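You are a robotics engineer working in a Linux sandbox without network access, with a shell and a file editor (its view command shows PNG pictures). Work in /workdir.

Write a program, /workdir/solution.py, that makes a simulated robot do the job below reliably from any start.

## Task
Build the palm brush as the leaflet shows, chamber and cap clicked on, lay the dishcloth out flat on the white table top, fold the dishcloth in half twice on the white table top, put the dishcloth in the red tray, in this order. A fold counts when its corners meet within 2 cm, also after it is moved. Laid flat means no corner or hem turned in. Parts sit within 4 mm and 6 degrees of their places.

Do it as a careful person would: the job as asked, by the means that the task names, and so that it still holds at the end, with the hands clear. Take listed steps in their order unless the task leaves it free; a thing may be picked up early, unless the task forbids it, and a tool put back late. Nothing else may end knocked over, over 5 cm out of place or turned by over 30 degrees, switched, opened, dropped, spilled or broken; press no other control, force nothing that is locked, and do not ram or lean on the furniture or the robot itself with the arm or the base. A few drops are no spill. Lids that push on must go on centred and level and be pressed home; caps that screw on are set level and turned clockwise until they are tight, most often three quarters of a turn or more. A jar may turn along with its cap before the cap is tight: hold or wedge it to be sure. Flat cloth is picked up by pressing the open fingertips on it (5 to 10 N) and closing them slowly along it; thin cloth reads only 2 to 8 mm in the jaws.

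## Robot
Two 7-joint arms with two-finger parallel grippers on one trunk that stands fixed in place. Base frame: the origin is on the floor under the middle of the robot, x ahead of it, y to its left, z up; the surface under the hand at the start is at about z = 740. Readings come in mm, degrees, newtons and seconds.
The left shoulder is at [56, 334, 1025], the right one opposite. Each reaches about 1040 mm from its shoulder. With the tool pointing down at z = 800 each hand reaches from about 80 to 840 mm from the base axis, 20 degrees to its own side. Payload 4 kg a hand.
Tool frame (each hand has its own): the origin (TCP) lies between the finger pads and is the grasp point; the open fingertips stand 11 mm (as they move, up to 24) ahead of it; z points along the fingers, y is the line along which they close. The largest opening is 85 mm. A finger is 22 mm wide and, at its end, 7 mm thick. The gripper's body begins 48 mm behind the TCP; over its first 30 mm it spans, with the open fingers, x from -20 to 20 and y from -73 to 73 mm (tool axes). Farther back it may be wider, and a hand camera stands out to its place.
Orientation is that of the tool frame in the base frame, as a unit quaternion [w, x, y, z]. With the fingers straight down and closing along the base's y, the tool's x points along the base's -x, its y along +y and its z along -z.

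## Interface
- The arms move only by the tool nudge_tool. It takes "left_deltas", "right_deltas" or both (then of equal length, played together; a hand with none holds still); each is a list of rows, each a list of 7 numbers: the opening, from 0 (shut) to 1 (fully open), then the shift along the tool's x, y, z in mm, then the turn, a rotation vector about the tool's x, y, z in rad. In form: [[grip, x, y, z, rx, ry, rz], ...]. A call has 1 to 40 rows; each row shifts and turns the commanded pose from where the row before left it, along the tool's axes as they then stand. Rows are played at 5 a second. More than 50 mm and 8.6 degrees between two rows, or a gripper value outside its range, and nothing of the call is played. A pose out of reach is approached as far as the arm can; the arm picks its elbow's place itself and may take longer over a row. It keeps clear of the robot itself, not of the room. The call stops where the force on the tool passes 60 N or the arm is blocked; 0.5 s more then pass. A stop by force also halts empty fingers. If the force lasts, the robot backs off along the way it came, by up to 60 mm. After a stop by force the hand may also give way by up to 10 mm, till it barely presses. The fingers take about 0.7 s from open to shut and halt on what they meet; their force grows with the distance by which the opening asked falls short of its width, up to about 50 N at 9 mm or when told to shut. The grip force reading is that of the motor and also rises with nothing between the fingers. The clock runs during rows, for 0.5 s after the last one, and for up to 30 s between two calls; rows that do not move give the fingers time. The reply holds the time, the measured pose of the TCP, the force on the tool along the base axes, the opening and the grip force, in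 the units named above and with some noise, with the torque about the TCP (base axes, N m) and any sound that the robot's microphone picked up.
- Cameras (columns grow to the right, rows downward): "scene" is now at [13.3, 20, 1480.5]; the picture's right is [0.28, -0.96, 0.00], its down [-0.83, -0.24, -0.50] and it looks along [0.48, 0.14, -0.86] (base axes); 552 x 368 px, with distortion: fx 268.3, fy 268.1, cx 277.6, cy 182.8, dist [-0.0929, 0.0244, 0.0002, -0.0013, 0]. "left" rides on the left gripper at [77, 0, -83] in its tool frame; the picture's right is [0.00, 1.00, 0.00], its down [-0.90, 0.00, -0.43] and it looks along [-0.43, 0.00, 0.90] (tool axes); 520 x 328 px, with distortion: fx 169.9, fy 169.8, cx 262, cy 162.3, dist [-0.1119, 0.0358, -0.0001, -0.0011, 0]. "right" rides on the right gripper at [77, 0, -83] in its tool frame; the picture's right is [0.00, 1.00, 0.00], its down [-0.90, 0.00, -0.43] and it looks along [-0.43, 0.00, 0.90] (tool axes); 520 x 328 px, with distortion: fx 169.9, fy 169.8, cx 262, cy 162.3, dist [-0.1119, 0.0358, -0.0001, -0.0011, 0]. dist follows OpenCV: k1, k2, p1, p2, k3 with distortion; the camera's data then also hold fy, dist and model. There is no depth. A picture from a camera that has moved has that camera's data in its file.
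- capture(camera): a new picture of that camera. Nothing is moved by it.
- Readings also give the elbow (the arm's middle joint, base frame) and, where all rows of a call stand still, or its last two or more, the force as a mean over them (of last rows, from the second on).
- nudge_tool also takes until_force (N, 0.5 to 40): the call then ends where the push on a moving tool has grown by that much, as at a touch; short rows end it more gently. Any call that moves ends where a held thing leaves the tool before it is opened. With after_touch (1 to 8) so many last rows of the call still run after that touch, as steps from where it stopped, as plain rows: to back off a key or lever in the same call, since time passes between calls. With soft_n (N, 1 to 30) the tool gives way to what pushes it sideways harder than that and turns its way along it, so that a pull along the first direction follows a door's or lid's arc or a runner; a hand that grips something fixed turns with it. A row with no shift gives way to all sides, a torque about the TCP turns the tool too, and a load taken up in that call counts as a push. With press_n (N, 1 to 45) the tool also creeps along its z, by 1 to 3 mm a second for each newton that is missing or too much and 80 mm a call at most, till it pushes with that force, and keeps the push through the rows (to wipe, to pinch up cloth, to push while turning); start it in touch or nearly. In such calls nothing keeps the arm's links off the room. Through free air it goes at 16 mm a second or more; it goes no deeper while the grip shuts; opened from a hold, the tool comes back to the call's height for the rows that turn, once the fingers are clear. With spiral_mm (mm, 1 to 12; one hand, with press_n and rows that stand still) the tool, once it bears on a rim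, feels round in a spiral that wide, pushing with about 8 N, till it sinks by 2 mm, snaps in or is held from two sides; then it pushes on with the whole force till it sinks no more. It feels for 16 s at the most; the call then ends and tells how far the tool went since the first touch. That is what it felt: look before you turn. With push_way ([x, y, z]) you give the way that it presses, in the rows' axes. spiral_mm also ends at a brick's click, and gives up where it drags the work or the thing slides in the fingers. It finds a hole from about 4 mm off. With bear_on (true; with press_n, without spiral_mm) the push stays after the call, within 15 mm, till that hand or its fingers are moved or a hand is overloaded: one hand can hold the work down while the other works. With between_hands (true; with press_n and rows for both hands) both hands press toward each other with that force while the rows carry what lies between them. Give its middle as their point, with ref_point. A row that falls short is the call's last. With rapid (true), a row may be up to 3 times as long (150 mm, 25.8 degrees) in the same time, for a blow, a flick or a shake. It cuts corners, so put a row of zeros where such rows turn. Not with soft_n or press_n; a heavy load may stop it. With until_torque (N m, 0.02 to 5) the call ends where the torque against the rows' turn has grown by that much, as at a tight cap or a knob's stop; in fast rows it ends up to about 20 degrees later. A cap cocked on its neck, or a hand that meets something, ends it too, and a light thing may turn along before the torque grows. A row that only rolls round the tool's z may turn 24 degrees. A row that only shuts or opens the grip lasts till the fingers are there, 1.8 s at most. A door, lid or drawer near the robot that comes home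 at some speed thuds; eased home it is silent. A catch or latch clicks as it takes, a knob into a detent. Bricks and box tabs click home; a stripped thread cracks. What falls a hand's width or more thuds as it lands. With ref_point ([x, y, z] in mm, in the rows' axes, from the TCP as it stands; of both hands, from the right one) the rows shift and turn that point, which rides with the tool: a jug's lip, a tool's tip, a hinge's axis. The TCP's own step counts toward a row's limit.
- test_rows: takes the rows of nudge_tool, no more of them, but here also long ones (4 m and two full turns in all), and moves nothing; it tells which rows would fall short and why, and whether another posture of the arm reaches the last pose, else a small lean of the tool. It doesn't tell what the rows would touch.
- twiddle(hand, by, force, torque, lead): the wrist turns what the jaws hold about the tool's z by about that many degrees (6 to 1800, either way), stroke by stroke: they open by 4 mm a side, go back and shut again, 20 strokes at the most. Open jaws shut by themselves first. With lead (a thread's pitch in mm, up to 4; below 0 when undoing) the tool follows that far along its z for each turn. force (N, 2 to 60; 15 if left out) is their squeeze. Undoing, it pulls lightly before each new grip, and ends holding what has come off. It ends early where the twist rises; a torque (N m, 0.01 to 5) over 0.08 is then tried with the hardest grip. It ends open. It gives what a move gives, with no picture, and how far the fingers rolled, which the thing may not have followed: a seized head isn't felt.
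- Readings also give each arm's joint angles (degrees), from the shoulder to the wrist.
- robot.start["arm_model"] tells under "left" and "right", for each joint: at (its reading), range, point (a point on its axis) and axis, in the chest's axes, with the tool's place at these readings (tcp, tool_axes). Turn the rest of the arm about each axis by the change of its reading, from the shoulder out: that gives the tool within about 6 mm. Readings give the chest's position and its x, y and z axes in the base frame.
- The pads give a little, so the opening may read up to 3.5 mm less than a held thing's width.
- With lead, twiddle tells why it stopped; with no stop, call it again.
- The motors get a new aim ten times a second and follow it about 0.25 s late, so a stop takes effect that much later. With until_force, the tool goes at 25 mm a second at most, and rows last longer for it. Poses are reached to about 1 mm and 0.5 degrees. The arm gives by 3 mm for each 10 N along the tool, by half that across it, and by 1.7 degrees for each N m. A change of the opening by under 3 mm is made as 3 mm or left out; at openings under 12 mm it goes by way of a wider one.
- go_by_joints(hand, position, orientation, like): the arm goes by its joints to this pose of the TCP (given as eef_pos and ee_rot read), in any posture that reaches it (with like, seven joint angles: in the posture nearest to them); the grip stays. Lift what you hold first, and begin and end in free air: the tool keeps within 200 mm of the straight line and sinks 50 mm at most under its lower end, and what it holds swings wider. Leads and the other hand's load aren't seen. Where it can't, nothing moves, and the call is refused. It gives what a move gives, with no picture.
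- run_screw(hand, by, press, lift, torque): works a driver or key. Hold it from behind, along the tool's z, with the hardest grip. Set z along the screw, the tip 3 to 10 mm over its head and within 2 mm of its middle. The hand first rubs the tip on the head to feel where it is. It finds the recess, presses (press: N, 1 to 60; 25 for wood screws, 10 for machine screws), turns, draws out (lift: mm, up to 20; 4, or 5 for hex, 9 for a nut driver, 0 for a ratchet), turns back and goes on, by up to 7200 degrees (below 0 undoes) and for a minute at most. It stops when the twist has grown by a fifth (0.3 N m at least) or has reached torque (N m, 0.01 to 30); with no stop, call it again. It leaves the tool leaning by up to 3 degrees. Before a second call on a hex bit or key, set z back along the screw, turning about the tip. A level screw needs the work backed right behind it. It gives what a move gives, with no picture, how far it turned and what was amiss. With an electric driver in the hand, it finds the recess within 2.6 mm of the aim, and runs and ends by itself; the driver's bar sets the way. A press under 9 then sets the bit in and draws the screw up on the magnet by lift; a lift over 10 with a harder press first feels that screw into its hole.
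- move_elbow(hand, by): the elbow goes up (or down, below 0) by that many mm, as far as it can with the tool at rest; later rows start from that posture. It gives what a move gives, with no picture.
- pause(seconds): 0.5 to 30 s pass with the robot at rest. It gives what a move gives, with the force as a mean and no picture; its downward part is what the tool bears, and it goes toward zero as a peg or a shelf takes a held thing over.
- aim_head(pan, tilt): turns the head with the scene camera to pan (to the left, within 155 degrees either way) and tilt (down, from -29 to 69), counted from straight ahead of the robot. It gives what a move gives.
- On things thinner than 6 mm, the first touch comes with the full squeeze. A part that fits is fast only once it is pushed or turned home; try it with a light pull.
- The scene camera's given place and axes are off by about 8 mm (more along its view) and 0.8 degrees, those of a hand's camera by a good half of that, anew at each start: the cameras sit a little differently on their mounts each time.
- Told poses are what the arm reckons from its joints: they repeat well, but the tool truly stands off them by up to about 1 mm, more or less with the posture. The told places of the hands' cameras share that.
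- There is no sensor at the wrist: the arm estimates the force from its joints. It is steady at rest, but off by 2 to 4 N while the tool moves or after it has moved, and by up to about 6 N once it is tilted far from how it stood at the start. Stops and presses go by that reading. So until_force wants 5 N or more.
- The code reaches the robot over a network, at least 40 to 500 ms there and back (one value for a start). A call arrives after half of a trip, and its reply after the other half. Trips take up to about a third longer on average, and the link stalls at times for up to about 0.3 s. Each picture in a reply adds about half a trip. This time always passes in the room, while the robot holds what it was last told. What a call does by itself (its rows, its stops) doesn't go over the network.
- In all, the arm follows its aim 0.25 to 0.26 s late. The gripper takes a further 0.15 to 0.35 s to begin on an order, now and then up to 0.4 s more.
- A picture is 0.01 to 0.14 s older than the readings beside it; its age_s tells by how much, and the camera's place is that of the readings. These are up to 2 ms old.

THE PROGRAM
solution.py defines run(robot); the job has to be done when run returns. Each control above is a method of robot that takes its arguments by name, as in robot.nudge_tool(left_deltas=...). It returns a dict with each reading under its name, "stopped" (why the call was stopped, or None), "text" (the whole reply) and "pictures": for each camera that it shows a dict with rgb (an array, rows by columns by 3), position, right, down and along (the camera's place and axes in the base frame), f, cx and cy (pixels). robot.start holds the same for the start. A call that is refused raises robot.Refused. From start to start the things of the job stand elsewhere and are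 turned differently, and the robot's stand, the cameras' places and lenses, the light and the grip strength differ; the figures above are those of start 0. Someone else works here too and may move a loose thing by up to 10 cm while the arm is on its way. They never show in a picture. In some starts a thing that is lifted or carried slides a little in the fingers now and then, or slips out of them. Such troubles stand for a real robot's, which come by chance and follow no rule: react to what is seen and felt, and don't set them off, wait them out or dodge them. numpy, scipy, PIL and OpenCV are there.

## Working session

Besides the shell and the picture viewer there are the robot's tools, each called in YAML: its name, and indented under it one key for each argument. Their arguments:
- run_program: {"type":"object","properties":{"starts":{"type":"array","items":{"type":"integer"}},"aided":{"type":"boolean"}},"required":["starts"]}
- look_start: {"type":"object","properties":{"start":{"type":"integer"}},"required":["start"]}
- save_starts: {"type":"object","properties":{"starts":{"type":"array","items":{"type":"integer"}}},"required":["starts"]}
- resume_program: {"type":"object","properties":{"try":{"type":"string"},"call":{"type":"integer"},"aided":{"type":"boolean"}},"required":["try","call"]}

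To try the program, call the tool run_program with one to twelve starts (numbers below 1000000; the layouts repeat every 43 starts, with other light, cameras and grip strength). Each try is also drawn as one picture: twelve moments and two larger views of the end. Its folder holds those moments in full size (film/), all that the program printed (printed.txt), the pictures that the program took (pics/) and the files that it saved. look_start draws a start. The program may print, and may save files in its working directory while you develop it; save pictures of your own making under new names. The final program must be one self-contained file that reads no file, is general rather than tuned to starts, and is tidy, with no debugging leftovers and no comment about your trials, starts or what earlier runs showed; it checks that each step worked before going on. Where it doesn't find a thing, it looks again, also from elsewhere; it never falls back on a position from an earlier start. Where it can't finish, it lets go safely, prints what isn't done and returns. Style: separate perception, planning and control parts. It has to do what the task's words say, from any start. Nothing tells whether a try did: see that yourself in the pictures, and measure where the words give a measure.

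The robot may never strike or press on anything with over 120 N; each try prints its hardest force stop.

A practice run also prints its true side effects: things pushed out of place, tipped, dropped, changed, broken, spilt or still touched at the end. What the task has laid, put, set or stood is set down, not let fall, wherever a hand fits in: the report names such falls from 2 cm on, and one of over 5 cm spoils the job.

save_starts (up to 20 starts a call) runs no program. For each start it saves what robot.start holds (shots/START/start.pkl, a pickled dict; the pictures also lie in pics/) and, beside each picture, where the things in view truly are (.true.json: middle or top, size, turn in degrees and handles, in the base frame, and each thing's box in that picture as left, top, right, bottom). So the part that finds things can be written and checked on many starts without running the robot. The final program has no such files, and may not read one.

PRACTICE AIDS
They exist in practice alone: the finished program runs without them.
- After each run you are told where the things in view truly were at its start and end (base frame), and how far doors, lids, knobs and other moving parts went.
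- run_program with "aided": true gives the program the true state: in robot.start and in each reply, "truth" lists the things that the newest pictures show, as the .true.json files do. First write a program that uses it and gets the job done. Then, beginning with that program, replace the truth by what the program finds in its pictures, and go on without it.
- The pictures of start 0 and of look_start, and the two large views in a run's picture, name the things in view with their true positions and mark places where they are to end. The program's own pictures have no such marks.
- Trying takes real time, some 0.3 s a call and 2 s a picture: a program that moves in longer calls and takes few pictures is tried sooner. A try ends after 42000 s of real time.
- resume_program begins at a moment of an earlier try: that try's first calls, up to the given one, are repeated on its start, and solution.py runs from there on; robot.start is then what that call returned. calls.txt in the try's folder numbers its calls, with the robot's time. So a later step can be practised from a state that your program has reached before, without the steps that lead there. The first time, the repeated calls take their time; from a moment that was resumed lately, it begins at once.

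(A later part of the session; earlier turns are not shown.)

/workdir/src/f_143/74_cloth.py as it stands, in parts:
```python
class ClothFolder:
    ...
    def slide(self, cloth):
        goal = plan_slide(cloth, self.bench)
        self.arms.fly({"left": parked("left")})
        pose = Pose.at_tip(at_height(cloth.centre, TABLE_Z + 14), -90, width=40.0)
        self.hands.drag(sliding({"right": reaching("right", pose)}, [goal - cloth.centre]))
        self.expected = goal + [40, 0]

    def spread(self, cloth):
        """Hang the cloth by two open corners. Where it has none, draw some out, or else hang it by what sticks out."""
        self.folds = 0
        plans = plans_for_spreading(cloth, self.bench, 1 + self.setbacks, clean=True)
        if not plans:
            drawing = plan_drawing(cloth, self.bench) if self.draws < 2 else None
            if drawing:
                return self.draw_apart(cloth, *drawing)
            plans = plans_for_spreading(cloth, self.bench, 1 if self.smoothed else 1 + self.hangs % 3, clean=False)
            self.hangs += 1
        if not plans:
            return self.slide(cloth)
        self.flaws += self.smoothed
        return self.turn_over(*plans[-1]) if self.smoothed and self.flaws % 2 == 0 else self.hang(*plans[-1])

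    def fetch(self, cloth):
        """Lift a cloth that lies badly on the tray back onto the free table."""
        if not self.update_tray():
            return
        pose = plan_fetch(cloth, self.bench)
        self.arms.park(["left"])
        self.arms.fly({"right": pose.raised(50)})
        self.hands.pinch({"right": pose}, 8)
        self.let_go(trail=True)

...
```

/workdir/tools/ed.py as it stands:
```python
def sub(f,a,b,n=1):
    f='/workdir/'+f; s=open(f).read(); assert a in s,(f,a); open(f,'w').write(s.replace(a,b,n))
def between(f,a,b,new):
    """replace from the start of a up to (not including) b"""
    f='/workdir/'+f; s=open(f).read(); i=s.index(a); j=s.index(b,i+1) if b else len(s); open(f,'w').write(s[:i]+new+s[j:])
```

```bash
cd /workdir && cat runs/149_start27/log.txt | cut -c1-160
```

```text
928 c8 v4   fallen? None truth 0 tNone
979 c35 v6   ! ['stopped in row 2 (left hand): the held thing left the tool; the commanded pose is now the measured one']
1001 c47 v6   ! ['stopped in row 2 (left hand): the held thing left the tool; the commanded pose is now the measured one']
1022 c58 v6   ! ['stopped in row 2 (left hand): the held thing left the tool; the commanded pose is now the measured one']
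1024 c59 v6 fit the soap chamber: the soap chamber did not click
1064 c77 v9   fallen? (array([564.5, 141.9, 759. ]), 180, None) truth [565. 142. 759.] t180
1106 c92 v9   by joints m l [-82,33,-72,86,31,83,40]>[-48,18,-12,87,4,76,66]
1117 c96 v9 fit the soap chamber: the soap chamber had fallen over
1136 c103 v12   fallen? None truth [560. 141. 759.] t0
1174 c124 v14   ! ['heard: snap']
1179 c128 v15 ok
1195 c135 v18   fallen? (array([ 498.3, -154.6,  757. ]), 90, np.int64(145)) truth [ 499. -155.  757.] t90
1231 c150 v18   by joints m r [-79,29,-64,86,26,81,45]>[-65,20,-36,86,12,77,58]
1243 c154 v18 fit the push cap: the push cap had fallen over
1261 c161 v21   fallen? (array([561. , 141.3, 750. ]), 180, None) truth [561. 140. 750.] t180
1302 c176 v21   by joints m l [-81,30,-68,86,28,82,42]>[-57,18,-25,87,8,76,62]
1313 c180 v21 fit the push cap: the push cap had fallen over
1330 c187 v24   fallen? None truth [561. 141. 750.] t0
1373 c211 v27   ! ['heard: snap']
1378 c215 v28 ok
1397 c227 v29 check the brush: the brush stood 3.0 mm off the middle
```

```bash
cd /workdir && python - <<'P'
import sys; sys.path.insert(0,'tools')
from ed import *
sub('f/74_cloth.py','''            return self.slide(cloth)
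        self.flaws''','''            return self.slide(cloth) if self.hangs % 2 else self.fetch(cloth)
        self.flaws''')
sub('f/74_cloth.py','"""Lift a cloth that lies badly on the tray back onto the free table."""','"""Lift a cloth that lies badly, on the tray or in a tight heap, and draw it out on the free table."""')
P
cat tools/sm; cat d/tl.py d/stat.py | head -70; ./mk cloth full stat tl
```

```text
#!/bin/bash
# sm RUN : one-paragraph summary per start
python - "$1" <<'P'
import sys,glob,re
for d in sorted(glob.glob(f'/workdir/runs/{sys.argv[1]}*')):
    o=[]
    for l in open(d+'/log.txt'):
        p=l.rstrip().split(' ',3); c,t=p[1],p[3].strip()
        if t.startswith('SEEN'):
            w=t.split(); step=w[-1]; m=re.search(r'SPREAD (\d+)',t); g=re.search(r'gaps (\S+) (\S+)',t)
            import numpy as np
            v='S'+m[1] if m and float(w[1])<.33 and step!='spread' else 'g%.0f'%max(np.linalg.norm(eval(x)) for x in g.groups()) if g and step=='fold_again' else w[1]
            o.append(f"{c}:{v}>{ {'spread':'sp','fold_once':'F1','fold_again':'F2','put_in_tray':'T','square':'sq','neaten':'n','turn':'t','smooth':'sm'}.get(step,step)}")
        elif t.startswith('BRUSH'): b=eval(t[6:]); o.append(f"B{max(x[0] for x in b)}/{b[-1][1]}")
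        elif t.startswith('draw'): o.append('d')
        elif t.startswith(('take','diag','shift','held','faces','slide','push','tray n','table err','by joints','span','landed','check the brush')) or 'is in place' in t or 'left the tool' in t or 'snap' in t or 'click' in t: pass
        else: o.append(f"[{c} {t[:70]}]")
    e=[l for l in open(d+'/printed.txt') if 'Error' in l]
    print(d.split('/')[-1],p[0]+'s',' '.join(o)[:900],e[-1][:150] if e else '')
P
def tray_state(tag,both=False):
    A=DEV['arms']
    if both: A.look('left')
    A.look('right'); t=DEV['F'].bench.tray; a=wrap(t.yaw-90,90); T=np.array([toward(a),toward(a+90)]); c=cc(); p=(c[:,:2]-t.centre)@T.T
    log(f"  {tag} S{np.linalg.norm(c[:,None]-c,axis=-1).max():.0f} "+' '.join(f"{k}({p[k,0]:.0f},{p[k,1]:.0f},{c[k,2]-740:.0f})" for k in (0,3,2,1))+f" w{A.width('left')} {A.width('right')}")
_pd=ClothHands.put_down
def _put(s,hold,way):
    if way is IN_TRAY: tray_state('landed',True)
    _pd(s,hold,way)
ClothHands.put_down=_put
def offs():
    c=cc(); o=np.argsort(c[:,2]); t=DEV['F'].bench.tray; T=np.eye(2)
    d=(c[o]-c[o[0]])[:,:2]@T.T
    sp=np.linalg.norm(c[:,None]-c,axis=-1).max()
    return f"SPREAD {sp:.0f} "+' '.join(f"c{k}({e[0]:.0f},{e[1]:.0f},z{z-740:.0f})" for k,e,z in zip(o,d[:,:2],c[o,2]))
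_gaps=gaps
def gaps():
    g=_gaps()
    return offs() if g.startswith('SPREAD') else g
_lk=Cloth.likeness
def _like(a,b): r=_lk(a,b); DEV['like']=r; return r
Cloth.likeness=_like
def widths():
    A=DEV['arms']; return ' '.join(f"w{A.width(h)} f{A.squeeze(h):.0f}" for h in HANDS)+f" like {DEV.pop('like',0):.2f}"
_ch=ClothHands.carry
def _carry(s,*a): log('  held '+widths()); _ch(s,*a)
ClothHands.carry=_carry
_tf=ClothHands.take_by_faces
def _take(s,hold):
    c0=DEV['c0']=cc(); far=int(np.argmax(c0[:,0]))
    try: _tf(s,hold)
    finally:
        s.arms.look('right'); log(f"  faces {widths()} over {DEV['over']} pulled {(cc()[far]-c0[far])[:2].round()}")
ClothHands.take_by_faces=_take
_sl=Folded.slide
def _slide(s,lane):
    r=_sl(s,lane); DEV['over']=s.overhangs.round()
    if r: log(f"  slide {(r[1]-r[0]).round().astype(int).tolist()} over {DEV['over']}")
    return r
Folded.slide=_slide
_pu=Arms.push_until_snap
def _push(s,h):
    n=s.calls; k=s.snaps; _pu(s,h); log(f"  push calls {s.calls-n} snap {s.snaps-k}")
Arms.push_until_snap=_push
_mt=ClothFolder.measure_table
def _m(s):
    t=_mt(s); tb=TRUTH['white table top']['top']; log(f"  table err {t.front-tb[0]+400:.1f} {t.right-tb[1]+695:.1f}"); return t
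ClothFolder.measure_table=_m
_ut=ClothFolder.update_tray
def _u(s):
    f=find_tray
    def g(*v):
        t=f(*v); T=TRUTH['red tray']
        log(f"  tray n{len(v)} "+(f"err {(t.centre-T['centre'][:2]).round()} {wrap(t.yaw-T['yaw'],90):.0f}" if t else 'none')); return t
    globals()['find_tray']=g
    try: return _ut(s)
    finally: globals()['find_tray']=f
ClothFolder.update_tray=_u

_ps=plan_squaring
def plan_squaring(f,b):
    k=f.corners; c=cc(); log(f"  diag seen {norm(k[0]-k[2])-norm(k[1]-k[3]):.0f} true {norm(c[0]-c[2])-norm(c[1]-c[3]):.0f}"); return _ps(f,b)

_sa=Cloth.shift_at
def _shift(s,p,v):
    r=_sa(s,p,v); far=int(np.argmax(cc()[:,0])); log(f"  shift seen {r} true {(cc()[far]-DEV['c0'][far])[:2].round()}"); return r
Cloth.shift_at=_shift
```

run_program:
  starts: [153,136,156,134,154,145,158,155,137,167,132,142]
  aided: true

```text
start 153: the program ran to its end; ended at 622 s after 307 calls; force stops 0; side effects: none; picture: runs/150_start153/film.png
truly, at the start (base frame, mm): drip dish middle [664.0, -18.0, 756.0], turned -145.0 degrees; drain grid middle [770.0, 142.0, 748.0], turned -13.0 degrees; bristle head middle [624.0, 108.0, 758.0], turned -137.0 degrees; soap chamber middle [615.0, 238.0, 759.0], turned -61.0 degrees; push cap middle [570.0, -61.0, 750.0], turned 135.0 degrees; dishcloth middle [623.0, -292.0, 759.0], its own corners [[588.0, -248.0, 741.0], [575.0, -349.0, 741.0], [675.0, -337.0, 741.0], [622.0, -191.0, 743.0]], 29% lying open; white table top top [660.0, 150.0, 740.0], turned 90.0 degrees; set tray top [400.0, 53.0, 744.0], turned -104.0 degrees; sandal soap middle [505.0, 315.0, 749.0], turned -81.0 degrees; rose soap middle [420.0, 315.0, 749.0], turned -95.0 degrees; red tray middle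 [400.0, 53.0, 754.0], turned -104.0 degrees; sampler box right side middle [472.0, 414.0, 741.0], turned to -0.0 degrees (shut 90.0, open 0.0); sampler box right back ear middle [561.0, 414.0, 741.0], turned to 0.0 degrees (shut 90.0, open 0.0); sampler box right front ear middle [382.0, 414.0, 741.0], turned to -0.0 degrees (shut 90.0, open 0.0); sampler box right lid wing middle [648.0, 425.0, 741.0], turned to 0.0 degrees (shut 90.0, open 0.0); sampler box middle [472.0, 520.0, 741.0], turned -90.0 degrees
truly, at the end (base frame, mm): drip dish middle [663.0, -19.0, 756.0], turned -145.0 degrees; bristle head middle [664.0, -19.0, 782.0], turned -147.0 degrees; soap chamber middle [664.0, -19.0, 812.0], turned -83.0 degrees; push cap middle [664.0, -19.0, 835.0], turned 136.0 degrees; dishcloth middle [417.0, 68.0, 748.0], its own corners [[499.0, 121.0, 749.0], [495.0, 133.0, 745.0], [495.0, 131.0, 746.0], [499.0, 123.0, 747.0]], 26% lying open; white table top top [660.0, 150.0, 740.0], turned 90.0 degrees; set tray top [400.0, 53.0, 744.0], turned -104.0 degrees; sampler box left front ear middle [382.0, 626.0, 741.0], turned to -0.0 degrees (shut 90.0, open 0.0); sampler box front wall middle [383.0, 520.0, 741.0], turned to -0.0 degrees (shut 90.0, open 0.0); sampler box left side middle [472.0, 626.0, 741.0], turned to -0.0 degrees (shut 90.0, open 0.0); sampler box wall top middle [355.0, 520.0, 741.0], turned to -0.0 degrees (shut 90.0, open 0.0); sampler box inner wall middle [327.0, 520.0, 741.0], turned to -0.0 degrees (shut 90.0, open 0.0); lemon soap middle [380.0, 725.0, 749.0], turned -102.0 degrees; sampler box middle [472.0, 520.0, 741.0], turned -90.0 degrees; neem soap middle [465.0, 725.0, 749.0], turned -88.0 degrees; sampler box left back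 ear middle [561.0, 626.0, 741.0], turned to 0.0 degrees (shut 90.0, open 0.0)
truly, parts that move: sampler box right side turns from 90 (shut) to 0 (open) degrees: -0 at the start, -0 to -0 on the way, -0 at the end; sampler box right back ear turns from 90 (shut) to 0 (open) degrees: 0 at the start, 0 to 0 on the way, 0 at the end; sampler box right front ear turns from 90 (shut) to 0 (open) degrees: -0 at the start, -0 to -0 on the way, -0 at the end; sampler box right lid wing turns from 90 (shut) to 0 (open) degrees: 0 at the start, 0 to 0 on the way, 0 at the end; sampler box left front ear turns from 90 (shut) to 0 (open) degrees: -0 at the start, -0 to -0 on the way, -0 at the end; sampler box front wall turns from 90 (shut) to 0 (open) degrees: -0 at the start, -0 to -0 on the way, -0 at the end; sampler box left side turns from 90 (shut) to 0 (open) degrees: -0 at the start, -0 to -0 on the way, -0 at the end; sampler box wall top turns from 90 (shut) to 0 (open) degrees: -0 at the start, -0 to -0 on the way, -0 at the end

start 136: the program ran to its end; ended at 662 s after 308 calls; force stops 0; side effects: none; picture: runs/150_start136/film.png
truly, at the start (base frame, mm): drip dish middle [537.0, -63.0, 756.0], turned 146.0 degrees; drain grid middle [649.0, 301.0, 748.0], turned -134.0 degrees; bristle head middle [510.0, 210.0, 758.0], turned 90.0 degrees; soap chamber middle [589.0, 200.0, 759.0], turned -138.0 degrees; push cap middle [681.0, 70.0, 750.0], turned 1.0 degrees; dishcloth middle [611.0, -288.0, 758.0], its own corners [[567.0, -252.0, 741.0], [554.0, -344.0, 741.0], [673.0, -333.0, 741.0], [633.0, -177.0, 741.0]], 30% lying open; white table top top [610.0, 150.0, 740.0], turned 90.0 degrees; set tray top [343.0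, 69.0, 744.0], turned -90.0 degrees; sandal soap middle [455.0, 315.0, 749.0], turned -81.0 degrees; rose soap middle [370.0, 315.0, 749.0], turned -95.0 degrees; sampler box right back ear middle [511.0, 414.0, 741.0], turned to 0.0 degrees (shut 90.0, open 0.0); sampler box right side middle [422.0, 414.0, 741.0], turned to -0.0 degrees (shut 90.0, open 0.0); red tray middle [343.0, 69.0, 754.0], turned -90.0 degrees; sampler box right lid wing middle [598.0, 425.0, 741.0], turned to 0.0 degrees (shut 90.0, open 0.0); sampler box right front ear middle [332.0, 414.0, 741.0], turned to -0.0 degrees (shut 90.0, open 0.0); sampler box back wall middle [512.0, 520.0, 741.0], turned to -0.0 degrees (shut 90.0, open 0.0)
truly, at the end (base frame, mm): drip dish middle [537.0, -63.0, 756.0], turned 146.0 degrees; bristle head middle [537.0, -63.0, 782.0], turned 64.0 degrees; soap chamber middle [537.0, -63.0, 812.0], turned -165.0 degrees; push cap middle [537.0, -63.0, 835.0], turned -17.0 degrees; dishcloth middle [348.0, 54.0, 748.0], its own corners [[423.0, 122.0, 748.0], [420.0, 120.0, 745.0], [418.0, 121.0, 747.0], [425.0, 117.0, 747.0]], 26% lying open; white table top top [610.0, 150.0, 740.0], turned 90.0 degrees; set tray top [343.0, 69.0, 744.0], turned -90.0 degrees; sampler box left side middle [422.0, 626.0, 741.0], turned to -0.0 degrees (shut 90.0, open 0.0); sampler box left front ear middle [332.0, 626.0, 741.0], turned to -0.0 degrees (shut 90.0, open 0.0); sampler box middle [422.0, 520.0, 741.0], turned -90.0 degrees; sampler box front wall middle [333.0, 520.0, 741.0], turned to -0.0 degrees (shut 90.0, open 0.0); neem soap middle [415.0, 725.0, 749.0], turned -88.0 degrees; sampler box wall top middle [305.0, 520.0, 741.0], turned to -0.0 degrees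 (shut 90.0, open 0.0); lemon soap middle [330.0, 725.0, 749.0], turned -102.0 degrees; sampler box left back ear middle [511.0, 626.0, 741.0], turned to 0.0 degrees (shut 90.0, open 0.0); sampler box inner wall middle [278.0, 520.0, 741.0], turned to -0.0 degrees (shut 90.0, open 0.0)
truly, parts that move: sampler box right back ear turns from 90 (shut) to 0 (open) degrees: 0 at the start, 0 to 0 on the way, 0 at the end; sampler box right side turns from 90 (shut) to 0 (open) degrees: -0 at the start, -0 to -0 on the way, -0 at the end; sampler box right lid wing turns from 90 (shut) to 0 (open) degrees: 0 at the start, 0 to 0 on the way, 0 at the end; sampler box right front ear turns from 90 (shut) to 0 (open) degrees: -0 at the start, -0 to -0 on the way, -0 at the end; sampler box back wall turns from 90 (shut) to 0 (open) degrees: -0 at the start, -0 to -0 on the way, -0 at the end; sampler box left side turns from 90 (shut) to 0 (open) degrees: -0 at the start, -0 to -0 on the way, -0 at the end; sampler box left front ear turns from 90 (shut) to 0 (open) degrees: -0 at the start, -0 to -0 on the way, -0 at the end; sampler box front wall turns from 90 (shut) to 0 (open) degrees: -0 at the start, -0 to -0 on the way, -0 at the end

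start 156: the program ran to its end; ended at 578 s after 301 calls; force stops 0; side effects: none; picture: runs/150_start156/film.png
truly, at the start (base frame, mm): drip dish middle [586.0, 307.0, 756.0], turned 157.0 degrees; drain grid middle [555.0, 148.0, 748.0], turned 34.0 degrees; bristle head middle [580.0, -83.0, 758.0], turned -71.0 degrees; soap chamber middle [673.0, -64.0, 759.0], turned 173.0 degrees; push cap middle [639.0, 84.0, 750.0], turned 35.0 degrees; dishcloth middle [572.0, -280.0, 760.0], its own corners [[528.0, -221.0, 741.0], [527.0, -333.0, 741.0], [617.0, -345.0, 741.0], [595.0, -170.0, 741.0]], 29% lying open; white table top top [610.0, 150.0, 740.0], turned 90.0 degrees; set tray top [370.0, 0.0, 744.0], turned -69.0 degrees; sandal soap middle [455.0, 315.0, 749.0], turned -81.0 degrees; rose soap middle [370.0, 315.0, 749.0], turned -95.0 degrees; sampler box right back ear middle [511.0, 414.0, 741.0], turned to 0.0 degrees (shut 90.0, open 0.0); red tray middle [370.0, 0.0, 754.0], turned -69.0 degrees; sampler box right side middle [422.0, 414.0, 741.0], turned to -0.0 degrees (shut 90.0, open 0.0); sampler box right lid wing middle [598.0, 425.0, 741.0], turned to 0.0 degrees (shut 90.0, open 0.0); sampler box right front ear middle [332.0, 414.0, 741.0], turned to -0.0 degrees (shut 90.0, open 0.0); sampler box back wall middle [511.0, 520.0, 741.0], turned to -0.0 degrees (shut 90.0, open 0.0)
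truly, at the end (base frame, mm): drip dish middle [586.0, 307.0, 756.0], turned 157.0 degrees; bristle head middle [586.0, 306.0, 782.0], turned -49.0 degrees; soap chamber middle [586.0, 306.0, 812.0], turned -171.0 degrees; push cap middle [586.0, 306.0, 835.0], turned 56.0 degrees; dishcloth middle [375.0, -5.0, 749.0], its own corners [[416.0, 85.0, 750.0], [416.0, 85.0, 745.0], [416.0, 85.0, 747.0], [422.0, 80.0, 749.0]], 25% lying open; white table top top [610.0, 150.0, 740.0], turned 90.0 degrees; set tray top [370.0, 0.0, 744.0], turned -69.0 degrees; sampler box left side middle [422.0, 626.0, 741.0], turned to -0.0 degrees (shut 90.0, open 0.0); sampler box left front ear middle [332.0, 626.0, 741.0], turned to -0.0 degrees (shut 90.0, open 0.0); sampler box middle [422.0, 520.0, 741.0], turned -90.0 degrees; sampler box front wall middle [333.0, 520.0, 741.0], turned to -0.0 degrees (shut 90.0, open 0.0); neem soap middle [415.0, 725.0, 749.0], turned -88.0 degrees; sampler box wall top middle [305.0, 520.0, 741.0], turned to -0.0 degrees (shut 90.0, open 0.0); lemon soap middle [330.0, 725.0, 749.0], turned -102.0 degrees; sampler box left back ear middle [511.0, 626.0, 741.0], turned to 0.0 degrees (shut 90.0, open 0.0); sampler box inner wall middle [277.0, 520.0, 741.0], turned to -0.0 degrees (shut 90.0, open 0.0)
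truly, parts that move: sampler box right back ear turns from 90 (shut) to 0 (open) degrees: 0 at the start, 0 to 0 on the way, 0 at the end; sampler box right side turns from 90 (shut) to 0 (open) degrees: -0 at the start, -0 to -0 on the way, -0 at the end; sampler box right lid wing turns from 90 (shut) to 0 (open) degrees: 0 at the start, 0 to 0 on the way, 0 at the end; sampler box right front ear turns from 90 (shut) to 0 (open) degrees: -0 at the start, -0 to -0 on the way, -0 at the end; sampler box back wall turns from 90 (shut) to 0 (open) degrees: -0 at the start, -0 to -0 on the way, -0 at the end; sampler box left side turns from 90 (shut) to 0 (open) degrees: -0 at the start, -0 to -0 on the way, -0 at the end; sampler box left front ear turns from 90 (shut) to 0 (open) degrees: -0 at the start, -0 to -0 on the way, -0 at the end; sampler box front wall turns from 90 (shut) to 0 (open) degrees: -0 at the start, -0 to -0 on the way, -0 at the end

start 134: the program ran to its end; ended at 1045 s after 443 calls; force stops 0; side effects: none; picture: runs/150_start134/film.png
truly, at the start (base frame, mm): drip dish middle [553.0, 116.0, 756.0], turned -100.0 degrees; drain grid middle [591.0, 211.0, 748.0], turned -179.0 degrees; bristle head middle [672.0, 175.0, 758.0], turned -65.0 degrees; soap chamber middle [582.0, 7.0, 759.0], turned 68.0 degrees; push cap middle [537.0, 334.0, 750.0], turned -26.0 degrees; dishcloth middle [536.0, -181.0, 761.0], its own corners [[492.0, -155.0, 741.0], [514.0, -250.0, 744.0], [612.0, -215.0, 741.0], [598.0, -60.0, 754.0]], 26% lying open; white table top top [610.0, 250.0, 740.0], turned 90.0 degrees; set tray top [354.0, 182.0, 744.0], turned -86.0 degrees; sandal soap middle [455.0, 415.0, 749.0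], turned -81.0 degrees; red tray middle [354.0, 182.0, 754.0], turned -86.0 degrees; rose soap middle [370.0, 415.0, 749.0], turned -95.0 degrees; sampler box right side middle [422.0, 514.0, 741.0], turned to -0.0 degrees (shut 90.0, open 0.0); sampler box right back ear middle [511.0, 514.0, 741.0], turned to 0.0 degrees (shut 90.0, open 0.0); sampler box right front ear middle [332.0, 514.0, 741.0], turned to -0.0 degrees (shut 90.0, open 0.0); sampler box right lid wing middle [598.0, 525.0, 741.0], turned to 0.0 degrees (shut 90.0, open 0.0); brush leaflet middle [827.0, 183.0, 873.0], turned -91.0 degrees
truly, at the end (base frame, mm): drip dish middle [553.0, 116.0, 756.0], turned -100.0 degrees; bristle head middle [553.0, 116.0, 782.0], turned 31.0 degrees; soap chamber middle [553.0, 116.0, 812.0], turned 77.0 degrees; push cap middle [553.0, 116.0, 835.0], turned -49.0 degrees; dishcloth middle [506.0, -226.0, 744.0], its own corners [[646.0, -248.0, 748.0], [364.0, -255.0, 743.0], [364.0, -94.0, 741.0], [654.0, -117.0, 744.0]], 69% lying open; white table top top [610.0, 250.0, 740.0], turned 90.0 degrees; set tray top [354.0, 182.0, 744.0], turned -86.0 degrees; sweeper cover middle [580.0, -580.0, 757.0], turned -90.0 degrees; red tray middle [354.0, 182.0, 754.0], turned -86.0 degrees; dust pan middle [705.0, -580.0, 756.0], turned -90.0 degrees; dust pan middle [775.0, -580.0, 756.0], turned -90.0 degrees; brush leaflet middle [827.0, 183.0, 873.0], turned -91.0 degrees
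truly, parts that move: sampler box right side turns from 90 (shut) to 0 (open) degrees: -0 at the start, -0 to -0 on the way, -0 at the end; sampler box right back ear turns from 90 (shut) to 0 (open) degrees: 0 at the start, 0 to 0 on the way, 0 at the end; sampler box right front ear turns from 90 (shut) to 0 (open) degrees: -0 at the start, -0 to -0 on the way, -0 at the end; sampler box right lid wing turns from 90 (shut) to 0 (open) degrees: 0 at the start, 0 to 0 on the way, 0 at the end; sampler box front wall turns from 90 (shut) to 0 (open) degrees: -0 at the start, -0 to -0 on the way, -0 at the end; sampler box wall top turns from 90 (shut) to 0 (open) degrees: -0 at the start, -0 to -0 on the way, -0 at the end; sampler box inner wall turns from 90 (shut) to 0 (open) degrees: -0 at the start, -0 to -0 on the way, -0 at the end; sampler box back wall turns from 90 (shut) to 0 (open) degrees: -0 at the start, -0 to -0 on the way, -0 at the end

start 154: the program ran to its end; ended at 581 s after 298 calls; force stops 0; side effects: none; picture: runs/150_start154/film.png
truly, at the start (base frame, mm): drip dish middle [630.0, 39.0, 756.0], turned -74.0 degrees; drain grid middle [651.0, 238.0, 748.0], turned -43.0 degrees; bristle head middle [504.0, 67.0, 758.0], turned -111.0 degrees; soap chamber middle [547.0, 168.0, 759.0], turned -127.0 degrees; push cap middle [491.0, -38.0, 750.0], turned 128.0 degrees; dishcloth middle [565.0, -282.0, 761.0], its own corners [[509.0, -242.0, 741.0], [536.0, -344.0, 746.0], [640.0, -319.0, 741.0], [569.0, -166.0, 741.0]], 28% lying open; white table top top [610.0, 150.0, 740.0], turned 90.0 degrees; set tray top [336.0, 57.0, 744.0], turned -86.0 degrees; sandal soap middle [455.0, 315.0, 749.0], turned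 -81.0 degrees; rose soap middle [370.0, 315.0, 749.0], turned -95.0 degrees; sampler box right back ear middle [511.0, 414.0, 741.0], turned to 0.0 degrees (shut 90.0, open 0.0); sampler box right side middle [422.0, 414.0, 741.0], turned to -0.0 degrees (shut 90.0, open 0.0); sampler box right lid wing middle [598.0, 425.0, 741.0], turned to 0.0 degrees (shut 90.0, open 0.0); sampler box right front ear middle [332.0, 414.0, 741.0], turned to -0.0 degrees (shut 90.0, open 0.0); red tray middle [336.0, 57.0, 754.0], turned -86.0 degrees; sampler box back wall middle [512.0, 520.0, 741.0], turned to -0.0 degrees (shut 90.0, open 0.0)
truly, at the end (base frame, mm): drip dish middle [630.0, 39.0, 756.0], turned -74.0 degrees; bristle head middle [629.0, 38.0, 782.0], turned -109.0 degrees; soap chamber middle [629.0, 38.0, 812.0], turned -135.0 degrees; push cap middle [629.0, 38.0, 835.0], turned 127.0 degrees; dishcloth middle [336.0, 68.0, 748.0], its own corners [[396.0, 140.0, 750.0], [398.0, 148.0, 745.0], [400.0, 144.0, 746.0], [398.0, 144.0, 748.0]], 26% lying open; white table top top [610.0, 150.0, 740.0], turned 90.0 degrees; set tray top [336.0, 57.0, 744.0], turned -86.0 degrees; sampler box left side middle [422.0, 626.0, 741.0], turned to -0.0 degrees (shut 90.0, open 0.0); sampler box left front ear middle [332.0, 626.0, 741.0], turned to -0.0 degrees (shut 90.0, open 0.0); sampler box middle [422.0, 520.0, 741.0], turned -90.0 degrees; sampler box front wall middle [333.0, 520.0, 741.0], turned to -0.0 degrees (shut 90.0, open 0.0); neem soap middle [415.0, 725.0, 749.0], turned -88.0 degrees; sampler box wall top middle [305.0, 520.0, 741.0], turned to -0.0 degrees (shut 90.0, open 0.0); lemon soap middle [330.0, 725.0, 749.0], turned -102.0 degrees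; sampler box left back ear middle [511.0, 626.0, 741.0], turned to 0.0 degrees (shut 90.0, open 0.0); sampler box inner wall middle [278.0, 520.0, 741.0], turned to -0.0 degrees (shut 90.0, open 0.0)
truly, parts that move: sampler box right back ear turns from 90 (shut) to 0 (open) degrees: 0 at the start, 0 to 0 on the way, 0 at the end; sampler box right side turns from 90 (shut) to 0 (open) degrees: -0 at the start, -0 to -0 on the way, -0 at the end; sampler box right lid wing turns from 90 (shut) to 0 (open) degrees: 0 at the start, 0 to 0 on the way, 0 at the end; sampler box right front ear turns from 90 (shut) to 0 (open) degrees: -0 at the start, -0 to -0 on the way, -0 at the end; sampler box back wall turns from 90 (shut) to 0 (open) degrees: -0 at the start, -0 to -0 on the way, -0 at the end; sampler box left side turns from 90 (shut) to 0 (open) degrees: -0 at the start, -0 to -0 on the way, -0 at the end; sampler box left front ear turns from 90 (shut) to 0 (open) degrees: -0 at the start, -0 to -0 on the way, -0 at the end; sampler box front wall turns from 90 (shut) to 0 (open) degrees: -0 at the start, -0 to -0 on the way, -0 at the end

start 145: the program ran to its end; ended at 573 s after 300 calls; force stops 0; side effects: none; picture: runs/150_start145/film.png
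truly, at the start (base frame, mm): drip dish middle [572.0, 68.0, 756.0], turned -90.0 degrees; drain grid middle [644.0, 156.0, 748.0], turned 85.0 degrees; bristle head middle [679.0, 0.0, 758.0], turned 30.0 degrees; soap chamber middle [669.0, 235.0, 759.0], turned 22.0 degrees; push cap middle [504.0, -42.0, 750.0], turned -47.0 degrees; dishcloth middle [583.0, -245.0, 760.0], its own corners [[555.0, -192.0, 741.0], [529.0, -290.0, 741.0], [643.0, -318.0, 741.0], [662.0, -128.0, 741.0]], 34% lying open; white table top top [610.0, 200.0, 740.0], turned 90.0 degrees; set tray top [364.0, 125.0, 744.0], turned -86.0 degrees; sandal soap middle [455.0, 365.0, 749.0], turned -81.0 degrees; rose soap middle [370.0, 365.0, 749.0], turned -95.0 degrees; red tray middle [364.0, 125.0, 754.0], turned -86.0 degrees; sampler box right back ear middle [511.0, 464.0, 741.0], turned to 0.0 degrees (shut 90.0, open 0.0); sampler box right side middle [422.0, 464.0, 741.0], turned to -0.0 degrees (shut 90.0, open 0.0); sampler box right front ear middle [332.0, 464.0, 741.0], turned to -0.0 degrees (shut 90.0, open 0.0); sampler box right lid wing middle [598.0, 475.0, 741.0], turned to 0.0 degrees (shut 90.0, open 0.0); sampler box back wall middle [511.0, 570.0, 741.0], turned to -0.0 degrees (shut 90.0, open 0.0)
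truly, at the end (base frame, mm): drip dish middle [573.0, 68.0, 756.0], turned -91.0 degrees; bristle head middle [573.0, 68.0, 782.0], turned -55.0 degrees; soap chamber middle [573.0, 68.0, 812.0], turned 18.0 degrees; push cap middle [573.0, 68.0, 835.0], turned -30.0 degrees; dishcloth middle [374.0, 130.0, 748.0], its own corners [[440.0, 204.0, 749.0], [440.0, 205.0, 745.0], [437.0, 206.0, 746.0], [440.0, 204.0, 747.0]], 26% lying open; white table top top [610.0, 200.0, 740.0], turned 90.0 degrees; set tray top [364.0, 125.0, 744.0], turned -86.0 degrees; sampler box middle [422.0, 570.0, 741.0], turned -90.0 degrees; sampler box front wall middle [333.0, 570.0, 741.0], turned to -0.0 degrees (shut 90.0, open 0.0); sampler box left side middle [422.0, 676.0, 741.0], turned to -0.0 degrees (shut 90.0, open 0.0); sampler box wall top middle [305.0, 570.0, 741.0], turned to -0.0 degrees (shut 90.0, open 0.0); sampler box left front ear middle [332.0, 676.0, 741.0], turned to -0.0 degrees (shut 90.0, open 0.0); sampler box inner wall middle [277.0, 570.0, 741.0], turned to -0.0 degrees (shut 90.0, open 0.0); sampler box back wall middle [511.0, 570.0, 741.0], turned to -0.0 degrees (shut 90.0, open 0.0); sampler box right side middle [422.0, 464.0, 741.0], turned to -0.0 degrees (shut 90.0, open 0.0); sampler box left back ear middle [511.0, 676.0, 741.0], turned to 0.0 degrees (shut 90.0, open 0.0)
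truly, parts that move: sampler box right back ear turns from 90 (shut) to 0 (open) degrees: 0 at the start, 0 to 0 on the way, 0 at the end; sampler box right side turns from 90 (shut) to 0 (open) degrees: -0 at the start, -0 to -0 on the way, -0 at the end; sampler box right front ear turns from 90 (shut) to 0 (open) degrees: -0 at the start, -0 to -0 on the way, -0 at the end; sampler box right lid wing turns from 90 (shut) to 0 (open) degrees: 0 at the start, 0 to 0 on the way, 0 at the end; sampler box back wall turns from 90 (shut) to 0 (open) degrees: -0 at the start, -0 to -0 on the way, -0 at the end; sampler box front wall turns from 90 (shut) to 0 (open) degrees: -0 at the start, -0 to -0 on the way, -0 at the end; sampler box left side turns from 90 (shut) to 0 (open) degrees: -0 at the start, -0 to -0 on the way, -0 at the end; sampler box wall top turns from 90 (shut) to 0 (open) degrees: -0 at the start, -0 to -0 on the way, -0 at the end

start 158: the program ran to its end; ended at 312 s after 158 calls; force stops 0; side effects: none; picture: runs/150_start158/film.png
truly, at the start (base frame, mm): drip dish middle [519.0, 78.0, 756.0], turned -76.0 degrees; drain grid middle [657.0, 192.0, 748.0], turned 64.0 degrees; bristle head middle [525.0, 211.0, 758.0], turned -78.0 degrees; soap chamber middle [697.0, 296.0, 759.0], turned -105.0 degrees; push cap middle [663.0, 17.0, 750.0], turned 42.0 degrees; dishcloth middle [545.0, -290.0, 758.0], its own corners [[470.0, -266.0, 741.0], [529.0, -352.0, 741.0], [639.0, -289.0, 745.0], [550.0, -158.0, 741.0]], 29% lying open; white table top top [610.0, 150.0, 740.0], turned 90.0 degrees; set tray top [341.0, 113.0, 744.0], turned -96.0 degrees; sandal soap middle [455.0, 315.0, 749.0], turned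 -81.0 degrees; sampler box right back ear middle [511.0, 414.0, 741.0], turned to 0.0 degrees (shut 90.0, open 0.0); sampler box right lid wing middle [598.0, 425.0, 741.0], turned to 0.0 degrees (shut 90.0, open 0.0); sampler box right side middle [422.0, 414.0, 741.0], turned to -0.0 degrees (shut 90.0, open 0.0); rose soap middle [370.0, 315.0, 749.0], turned -95.0 degrees; sampler box back wall middle [511.0, 520.0, 741.0], turned to -0.0 degrees (shut 90.0, open 0.0); sampler box lid middle [595.0, 520.0, 741.0], turned to -0.0 degrees (shut 90.0, open 0.0); sampler box right front ear middle [332.0, 414.0, 741.0], turned to -0.0 degrees (shut 90.0, open 0.0)
truly, at the end (base frame, mm): drip dish middle [519.0, 78.0, 756.0], turned -76.0 degrees; drain grid middle [518.0, 78.0, 756.0], turned 162.0 degrees; bristle head middle [495.0, 163.0, 758.0], turned -59.0 degrees; soap chamber middle [697.0, 296.0, 759.0], turned -105.0 degrees; push cap middle [663.0, 17.0, 750.0], turned 42.0 degrees; dishcloth middle [545.0, -290.0, 758.0], its own corners [[470.0, -266.0, 741.0], [529.0, -352.0, 741.0], [639.0, -289.0, 745.0], [550.0, -158.0, 741.0]], 29% lying open; white table top top [610.0, 150.0, 740.0], turned 90.0 degrees; set tray top [341.0, 113.0, 744.0], turned -96.0 degrees; sampler box left side middle [422.0, 626.0, 741.0], turned to -0.0 degrees (shut 90.0, open 0.0); sampler box left front ear middle [332.0, 626.0, 741.0], turned to -0.0 degrees (shut 90.0, open 0.0); sampler box middle [422.0, 520.0, 741.0], turned -90.0 degrees; sampler box front wall middle [333.0, 520.0, 741.0], turned to -0.0 degrees (shut 90.0, open 0.0); neem soap middle [415.0, 725.0, 749.0], turned -88.0 degrees; sampler box wall top middle [305.0, 520.0, 741.0], turned to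 -0.0 degrees (shut 90.0, open 0.0); lemon soap middle [330.0, 725.0, 749.0], turned -102.0 degrees; sampler box left back ear middle [511.0, 626.0, 741.0], turned to 0.0 degrees (shut 90.0, open 0.0)
truly, parts that move: sampler box right back ear turns from 90 (shut) to 0 (open) degrees: 0 at the start, 0 to 0 on the way, 0 at the end; sampler box right lid wing turns from 90 (shut) to 0 (open) degrees: 0 at the start, 0 to 0 on the way, 0 at the end; sampler box right side turns from 90 (shut) to 0 (open) degrees: -0 at the start, -0 to -0 on the way, -0 at the end; sampler box back wall turns from 90 (shut) to 0 (open) degrees: -0 at the start, -0 to -0 on the way, -0 at the end; sampler box lid turns from 90 (shut) to 0 (open) degrees: -0 at the start, -0 to -0 on the way, -0 at the end; sampler box right front ear turns from 90 (shut) to 0 (open) degrees: -0 at the start, -0 to -0 on the way, -0 at the end; sampler box left side turns from 90 (shut) to 0 (open) degrees: -0 at the start, -0 to -0 on the way, -0 at the end; sampler box left front ear turns from 90 (shut) to 0 (open) degrees: -0 at the start, -0 to -0 on the way, -0 at the end

start 155: the program ran to its end; ended at 565 s after 297 calls; force stops 0; side effects: none; picture: runs/150_start155/film.png
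truly, at the start (base frame, mm): drip dish middle [713.0, -61.0, 756.0], turned 73.0 degrees; drain grid middle [721.0, 154.0, 748.0], turned -48.0 degrees; bristle head middle [586.0, 106.0, 758.0], turned 47.0 degrees; soap chamber middle [686.0, 34.0, 759.0], turned 94.0 degrees; push cap middle [579.0, -6.0, 750.0], turned -152.0 degrees; dishcloth middle [640.0, -312.0, 758.0], its own corners [[597.0, -284.0, 741.0], [600.0, -374.0, 741.0], [710.0, -378.0, 741.0], [631.0, -215.0, 741.0]], 32% lying open; white table top top [660.0, 100.0, 740.0], turned 90.0 degrees; set tray top [408.0, -65.0, 744.0], turned -95.0 degrees; sandal soap middle [505.0, 265.0, 749.0], turned -81.0 degrees; rose soap middle [420.0, 265.0, 749.0], turned -95.0 degrees; sampler box right back ear middle [561.0, 364.0, 741.0], turned to 0.0 degrees (shut 90.0, open 0.0); sampler box right side middle [472.0, 364.0, 741.0], turned to -0.0 degrees (shut 90.0, open 0.0); sampler box right front ear middle [382.0, 364.0, 741.0], turned to -0.0 degrees (shut 90.0, open 0.0); sampler box right lid wing middle [648.0, 375.0, 741.0], turned to 0.0 degrees (shut 90.0, open 0.0); red tray middle [408.0, -65.0, 754.0], turned -95.0 degrees; sampler box back wall middle [561.0, 470.0, 741.0], turned to -0.0 degrees (shut 90.0, open 0.0)
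truly, at the end (base frame, mm): drip dish middle [713.0, -61.0, 756.0], turned 73.0 degrees; bristle head middle [714.0, -61.0, 782.0], turned 29.0 degrees; soap chamber middle [714.0, -61.0, 812.0], turned 71.0 degrees; push cap middle [714.0, -61.0, 835.0], turned -161.0 degrees; dishcloth middle [407.0, -71.0, 748.0], its own corners [[485.0, -10.0, 749.0], [490.0, -12.0, 745.0], [490.0, -14.0, 747.0], [487.0, -13.0, 748.0]], 26% lying open; white table top top [660.0, 100.0, 740.0], turned 90.0 degrees; set tray top [408.0, -65.0, 744.0], turned -95.0 degrees; sampler box left front ear middle [382.0, 576.0, 741.0], turned to -0.0 degrees (shut 90.0, open 0.0); lemon soap middle [380.0, 675.0, 749.0], turned -102.0 degrees; neem soap middle [465.0, 675.0, 749.0], turned -88.0 degrees; sampler box left side middle [472.0, 576.0, 741.0], turned to -0.0 degrees (shut 90.0, open 0.0); sampler box front wall middle [383.0, 470.0, 741.0], turned to -0.0 degrees (shut 90.0, open 0.0); sampler box wall top middle [355.0, 470.0, 741.0], turned to -0.0 degrees (shut 90.0, open 0.0); sampler box inner wall middle [327.0, 470.0, 741.0], turned to -0.0 degrees (shut 90.0, open 0.0); sampler box middle [472.0, 470.0, 741.0], turned -90.0 degrees; pumice middle [550.0, 675.0, 749.0], turned -74.0 degrees
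truly, parts that move: sampler box right back ear turns from 90 (shut) to 0 (open) degrees: 0 at the start, 0 to 0 on the way, 0 at the end; sampler box right side turns from 90 (shut) to 0 (open) degrees: -0 at the start, -0 to -0 on the way, -0 at the end; sampler box right front ear turns from 90 (shut) to 0 (open) degrees: -0 at the start, -0 to -0 on the way, -0 at the end; sampler box right lid wing turns from 90 (shut) to 0 (open) degrees: 0 at the start, 0 to 0 on the way, 0 at the end; sampler box back wall turns from 90 (shut) to 0 (open) degrees: -0 at the start, -0 to -0 on the way, -0 at the end; sampler box left front ear turns from 90 (shut) to 0 (open) degrees: -0 at the start, -0 to -0 on the way, -0 at the end; sampler box left side turns from 90 (shut) to 0 (open) degrees: -0 at the start, -0 to -0 on the way, -0 at the end; sampler box front wall turns from 90 (shut) to 0 (open) degrees: -0 at the start, -0 to -0 on the way, -0 at the end

start 137: the program ran to its end; ended at 618 s after 321 calls; force stops 0; side effects: none; picture: runs/150_start137/film.png
truly, at the start (base frame, mm): drip dish middle [572.0, 84.0, 756.0], turned 46.0 degrees; drain grid middle [724.0, 136.0, 748.0], turned 85.0 degrees; bristle head middle [627.0, -40.0, 758.0], turned -145.0 degrees; soap chamber middle [473.0, -97.0, 759.0], turned -10.0 degrees; push cap middle [602.0, 301.0, 750.0], turned -128.0 degrees; dishcloth middle [569.0, -280.0, 762.0], its own corners [[532.0, -222.0, 741.0], [527.0, -336.0, 746.0], [654.0, -329.0, 741.0], [658.0, -180.0, 754.0]], 25% lying open; white table top top [610.0, 150.0, 740.0], turned 90.0 degrees; set tray top [344.0, 89.0, 744.0], turned -94.0 degrees; sandal soap middle [455.0, 315.0, 749.0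], turned -81.0 degrees; red tray middle [344.0, 89.0, 754.0], turned -94.0 degrees; rose soap middle [370.0, 315.0, 749.0], turned -95.0 degrees; sampler box right side middle [422.0, 414.0, 741.0], turned to -0.0 degrees (shut 90.0, open 0.0); sampler box right front ear middle [332.0, 414.0, 741.0], turned to -0.0 degrees (shut 90.0, open 0.0); sampler box right back ear middle [511.0, 414.0, 741.0], turned to 0.0 degrees (shut 90.0, open 0.0)
truly, at the end (base frame, mm): drip dish middle [570.0, 83.0, 756.0], turned 46.0 degrees; bristle head middle [570.0, 82.0, 782.0], turned -126.0 degrees; soap chamber middle [570.0, 82.0, 812.0], turned 16.0 degrees; push cap middle [570.0, 82.0, 835.0], turned -151.0 degrees; dishcloth middle [346.0, 94.0, 748.0], its own corners [[412.0, 164.0, 753.0], [415.0, 170.0, 745.0], [413.0, 169.0, 747.0], [415.0, 166.0, 752.0]], 27% lying open; white table top top [610.0, 150.0, 740.0], turned 90.0 degrees; set tray top [343.0, 96.0, 744.0], turned -94.0 degrees; sampler box left side middle [422.0, 626.0, 741.0], turned to -0.0 degrees (shut 90.0, open 0.0); sampler box left front ear middle [332.0, 626.0, 741.0], turned to -0.0 degrees (shut 90.0, open 0.0); sampler box middle [422.0, 520.0, 741.0], turned -90.0 degrees; sampler box front wall middle [333.0, 520.0, 741.0], turned to -0.0 degrees (shut 90.0, open 0.0); neem soap middle [415.0, 725.0, 749.0], turned -88.0 degrees; sampler box wall top middle [305.0, 520.0, 741.0], turned to -0.0 degrees (shut 90.0, open 0.0); lemon soap middle [330.0, 725.0, 749.0], turned -102.0 degrees; sampler box left back ear middle [511.0, 626.0, 741.0], turned to 0.0 degrees (shut 90.0, open 0.0); sampler box inner wall middle [277.0, 520.0, 741.0], turned to -0.0 degrees (shut 90.0, open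 0.0)
truly, parts that move: sampler box right side turns from 90 (shut) to 0 (open) degrees: -0 at the start, -0 to -0 on the way, -0 at the end; sampler box right front ear turns from 90 (shut) to 0 (open) degrees: -0 at the start, -0 to -0 on the way, -0 at the end; sampler box right back ear turns from 90 (shut) to 0 (open) degrees: 0 at the start, 0 to 0 on the way, 0 at the end; sampler box left side turns from 90 (shut) to 0 (open) degrees: -0 at the start, -0 to -0 on the way, -0 at the end; sampler box left front ear turns from 90 (shut) to 0 (open) degrees: -0 at the start, -0 to -0 on the way, -0 at the end; sampler box front wall turns from 90 (shut) to 0 (open) degrees: -0 at the start, -0 to -0 on the way, -0 at the end; sampler box wall top turns from 90 (shut) to 0 (open) degrees: -0 at the start, -0 to -0 on the way, -0 at the end; sampler box left back ear turns from 90 (shut) to 0 (open) degrees: 0 at the start, 0 to 0 on the way, 0 at the end

start 167: the program ran to its end; ended at 131 s after 65 calls; force stops 0; side effects: none; picture: runs/150_start167/film.png
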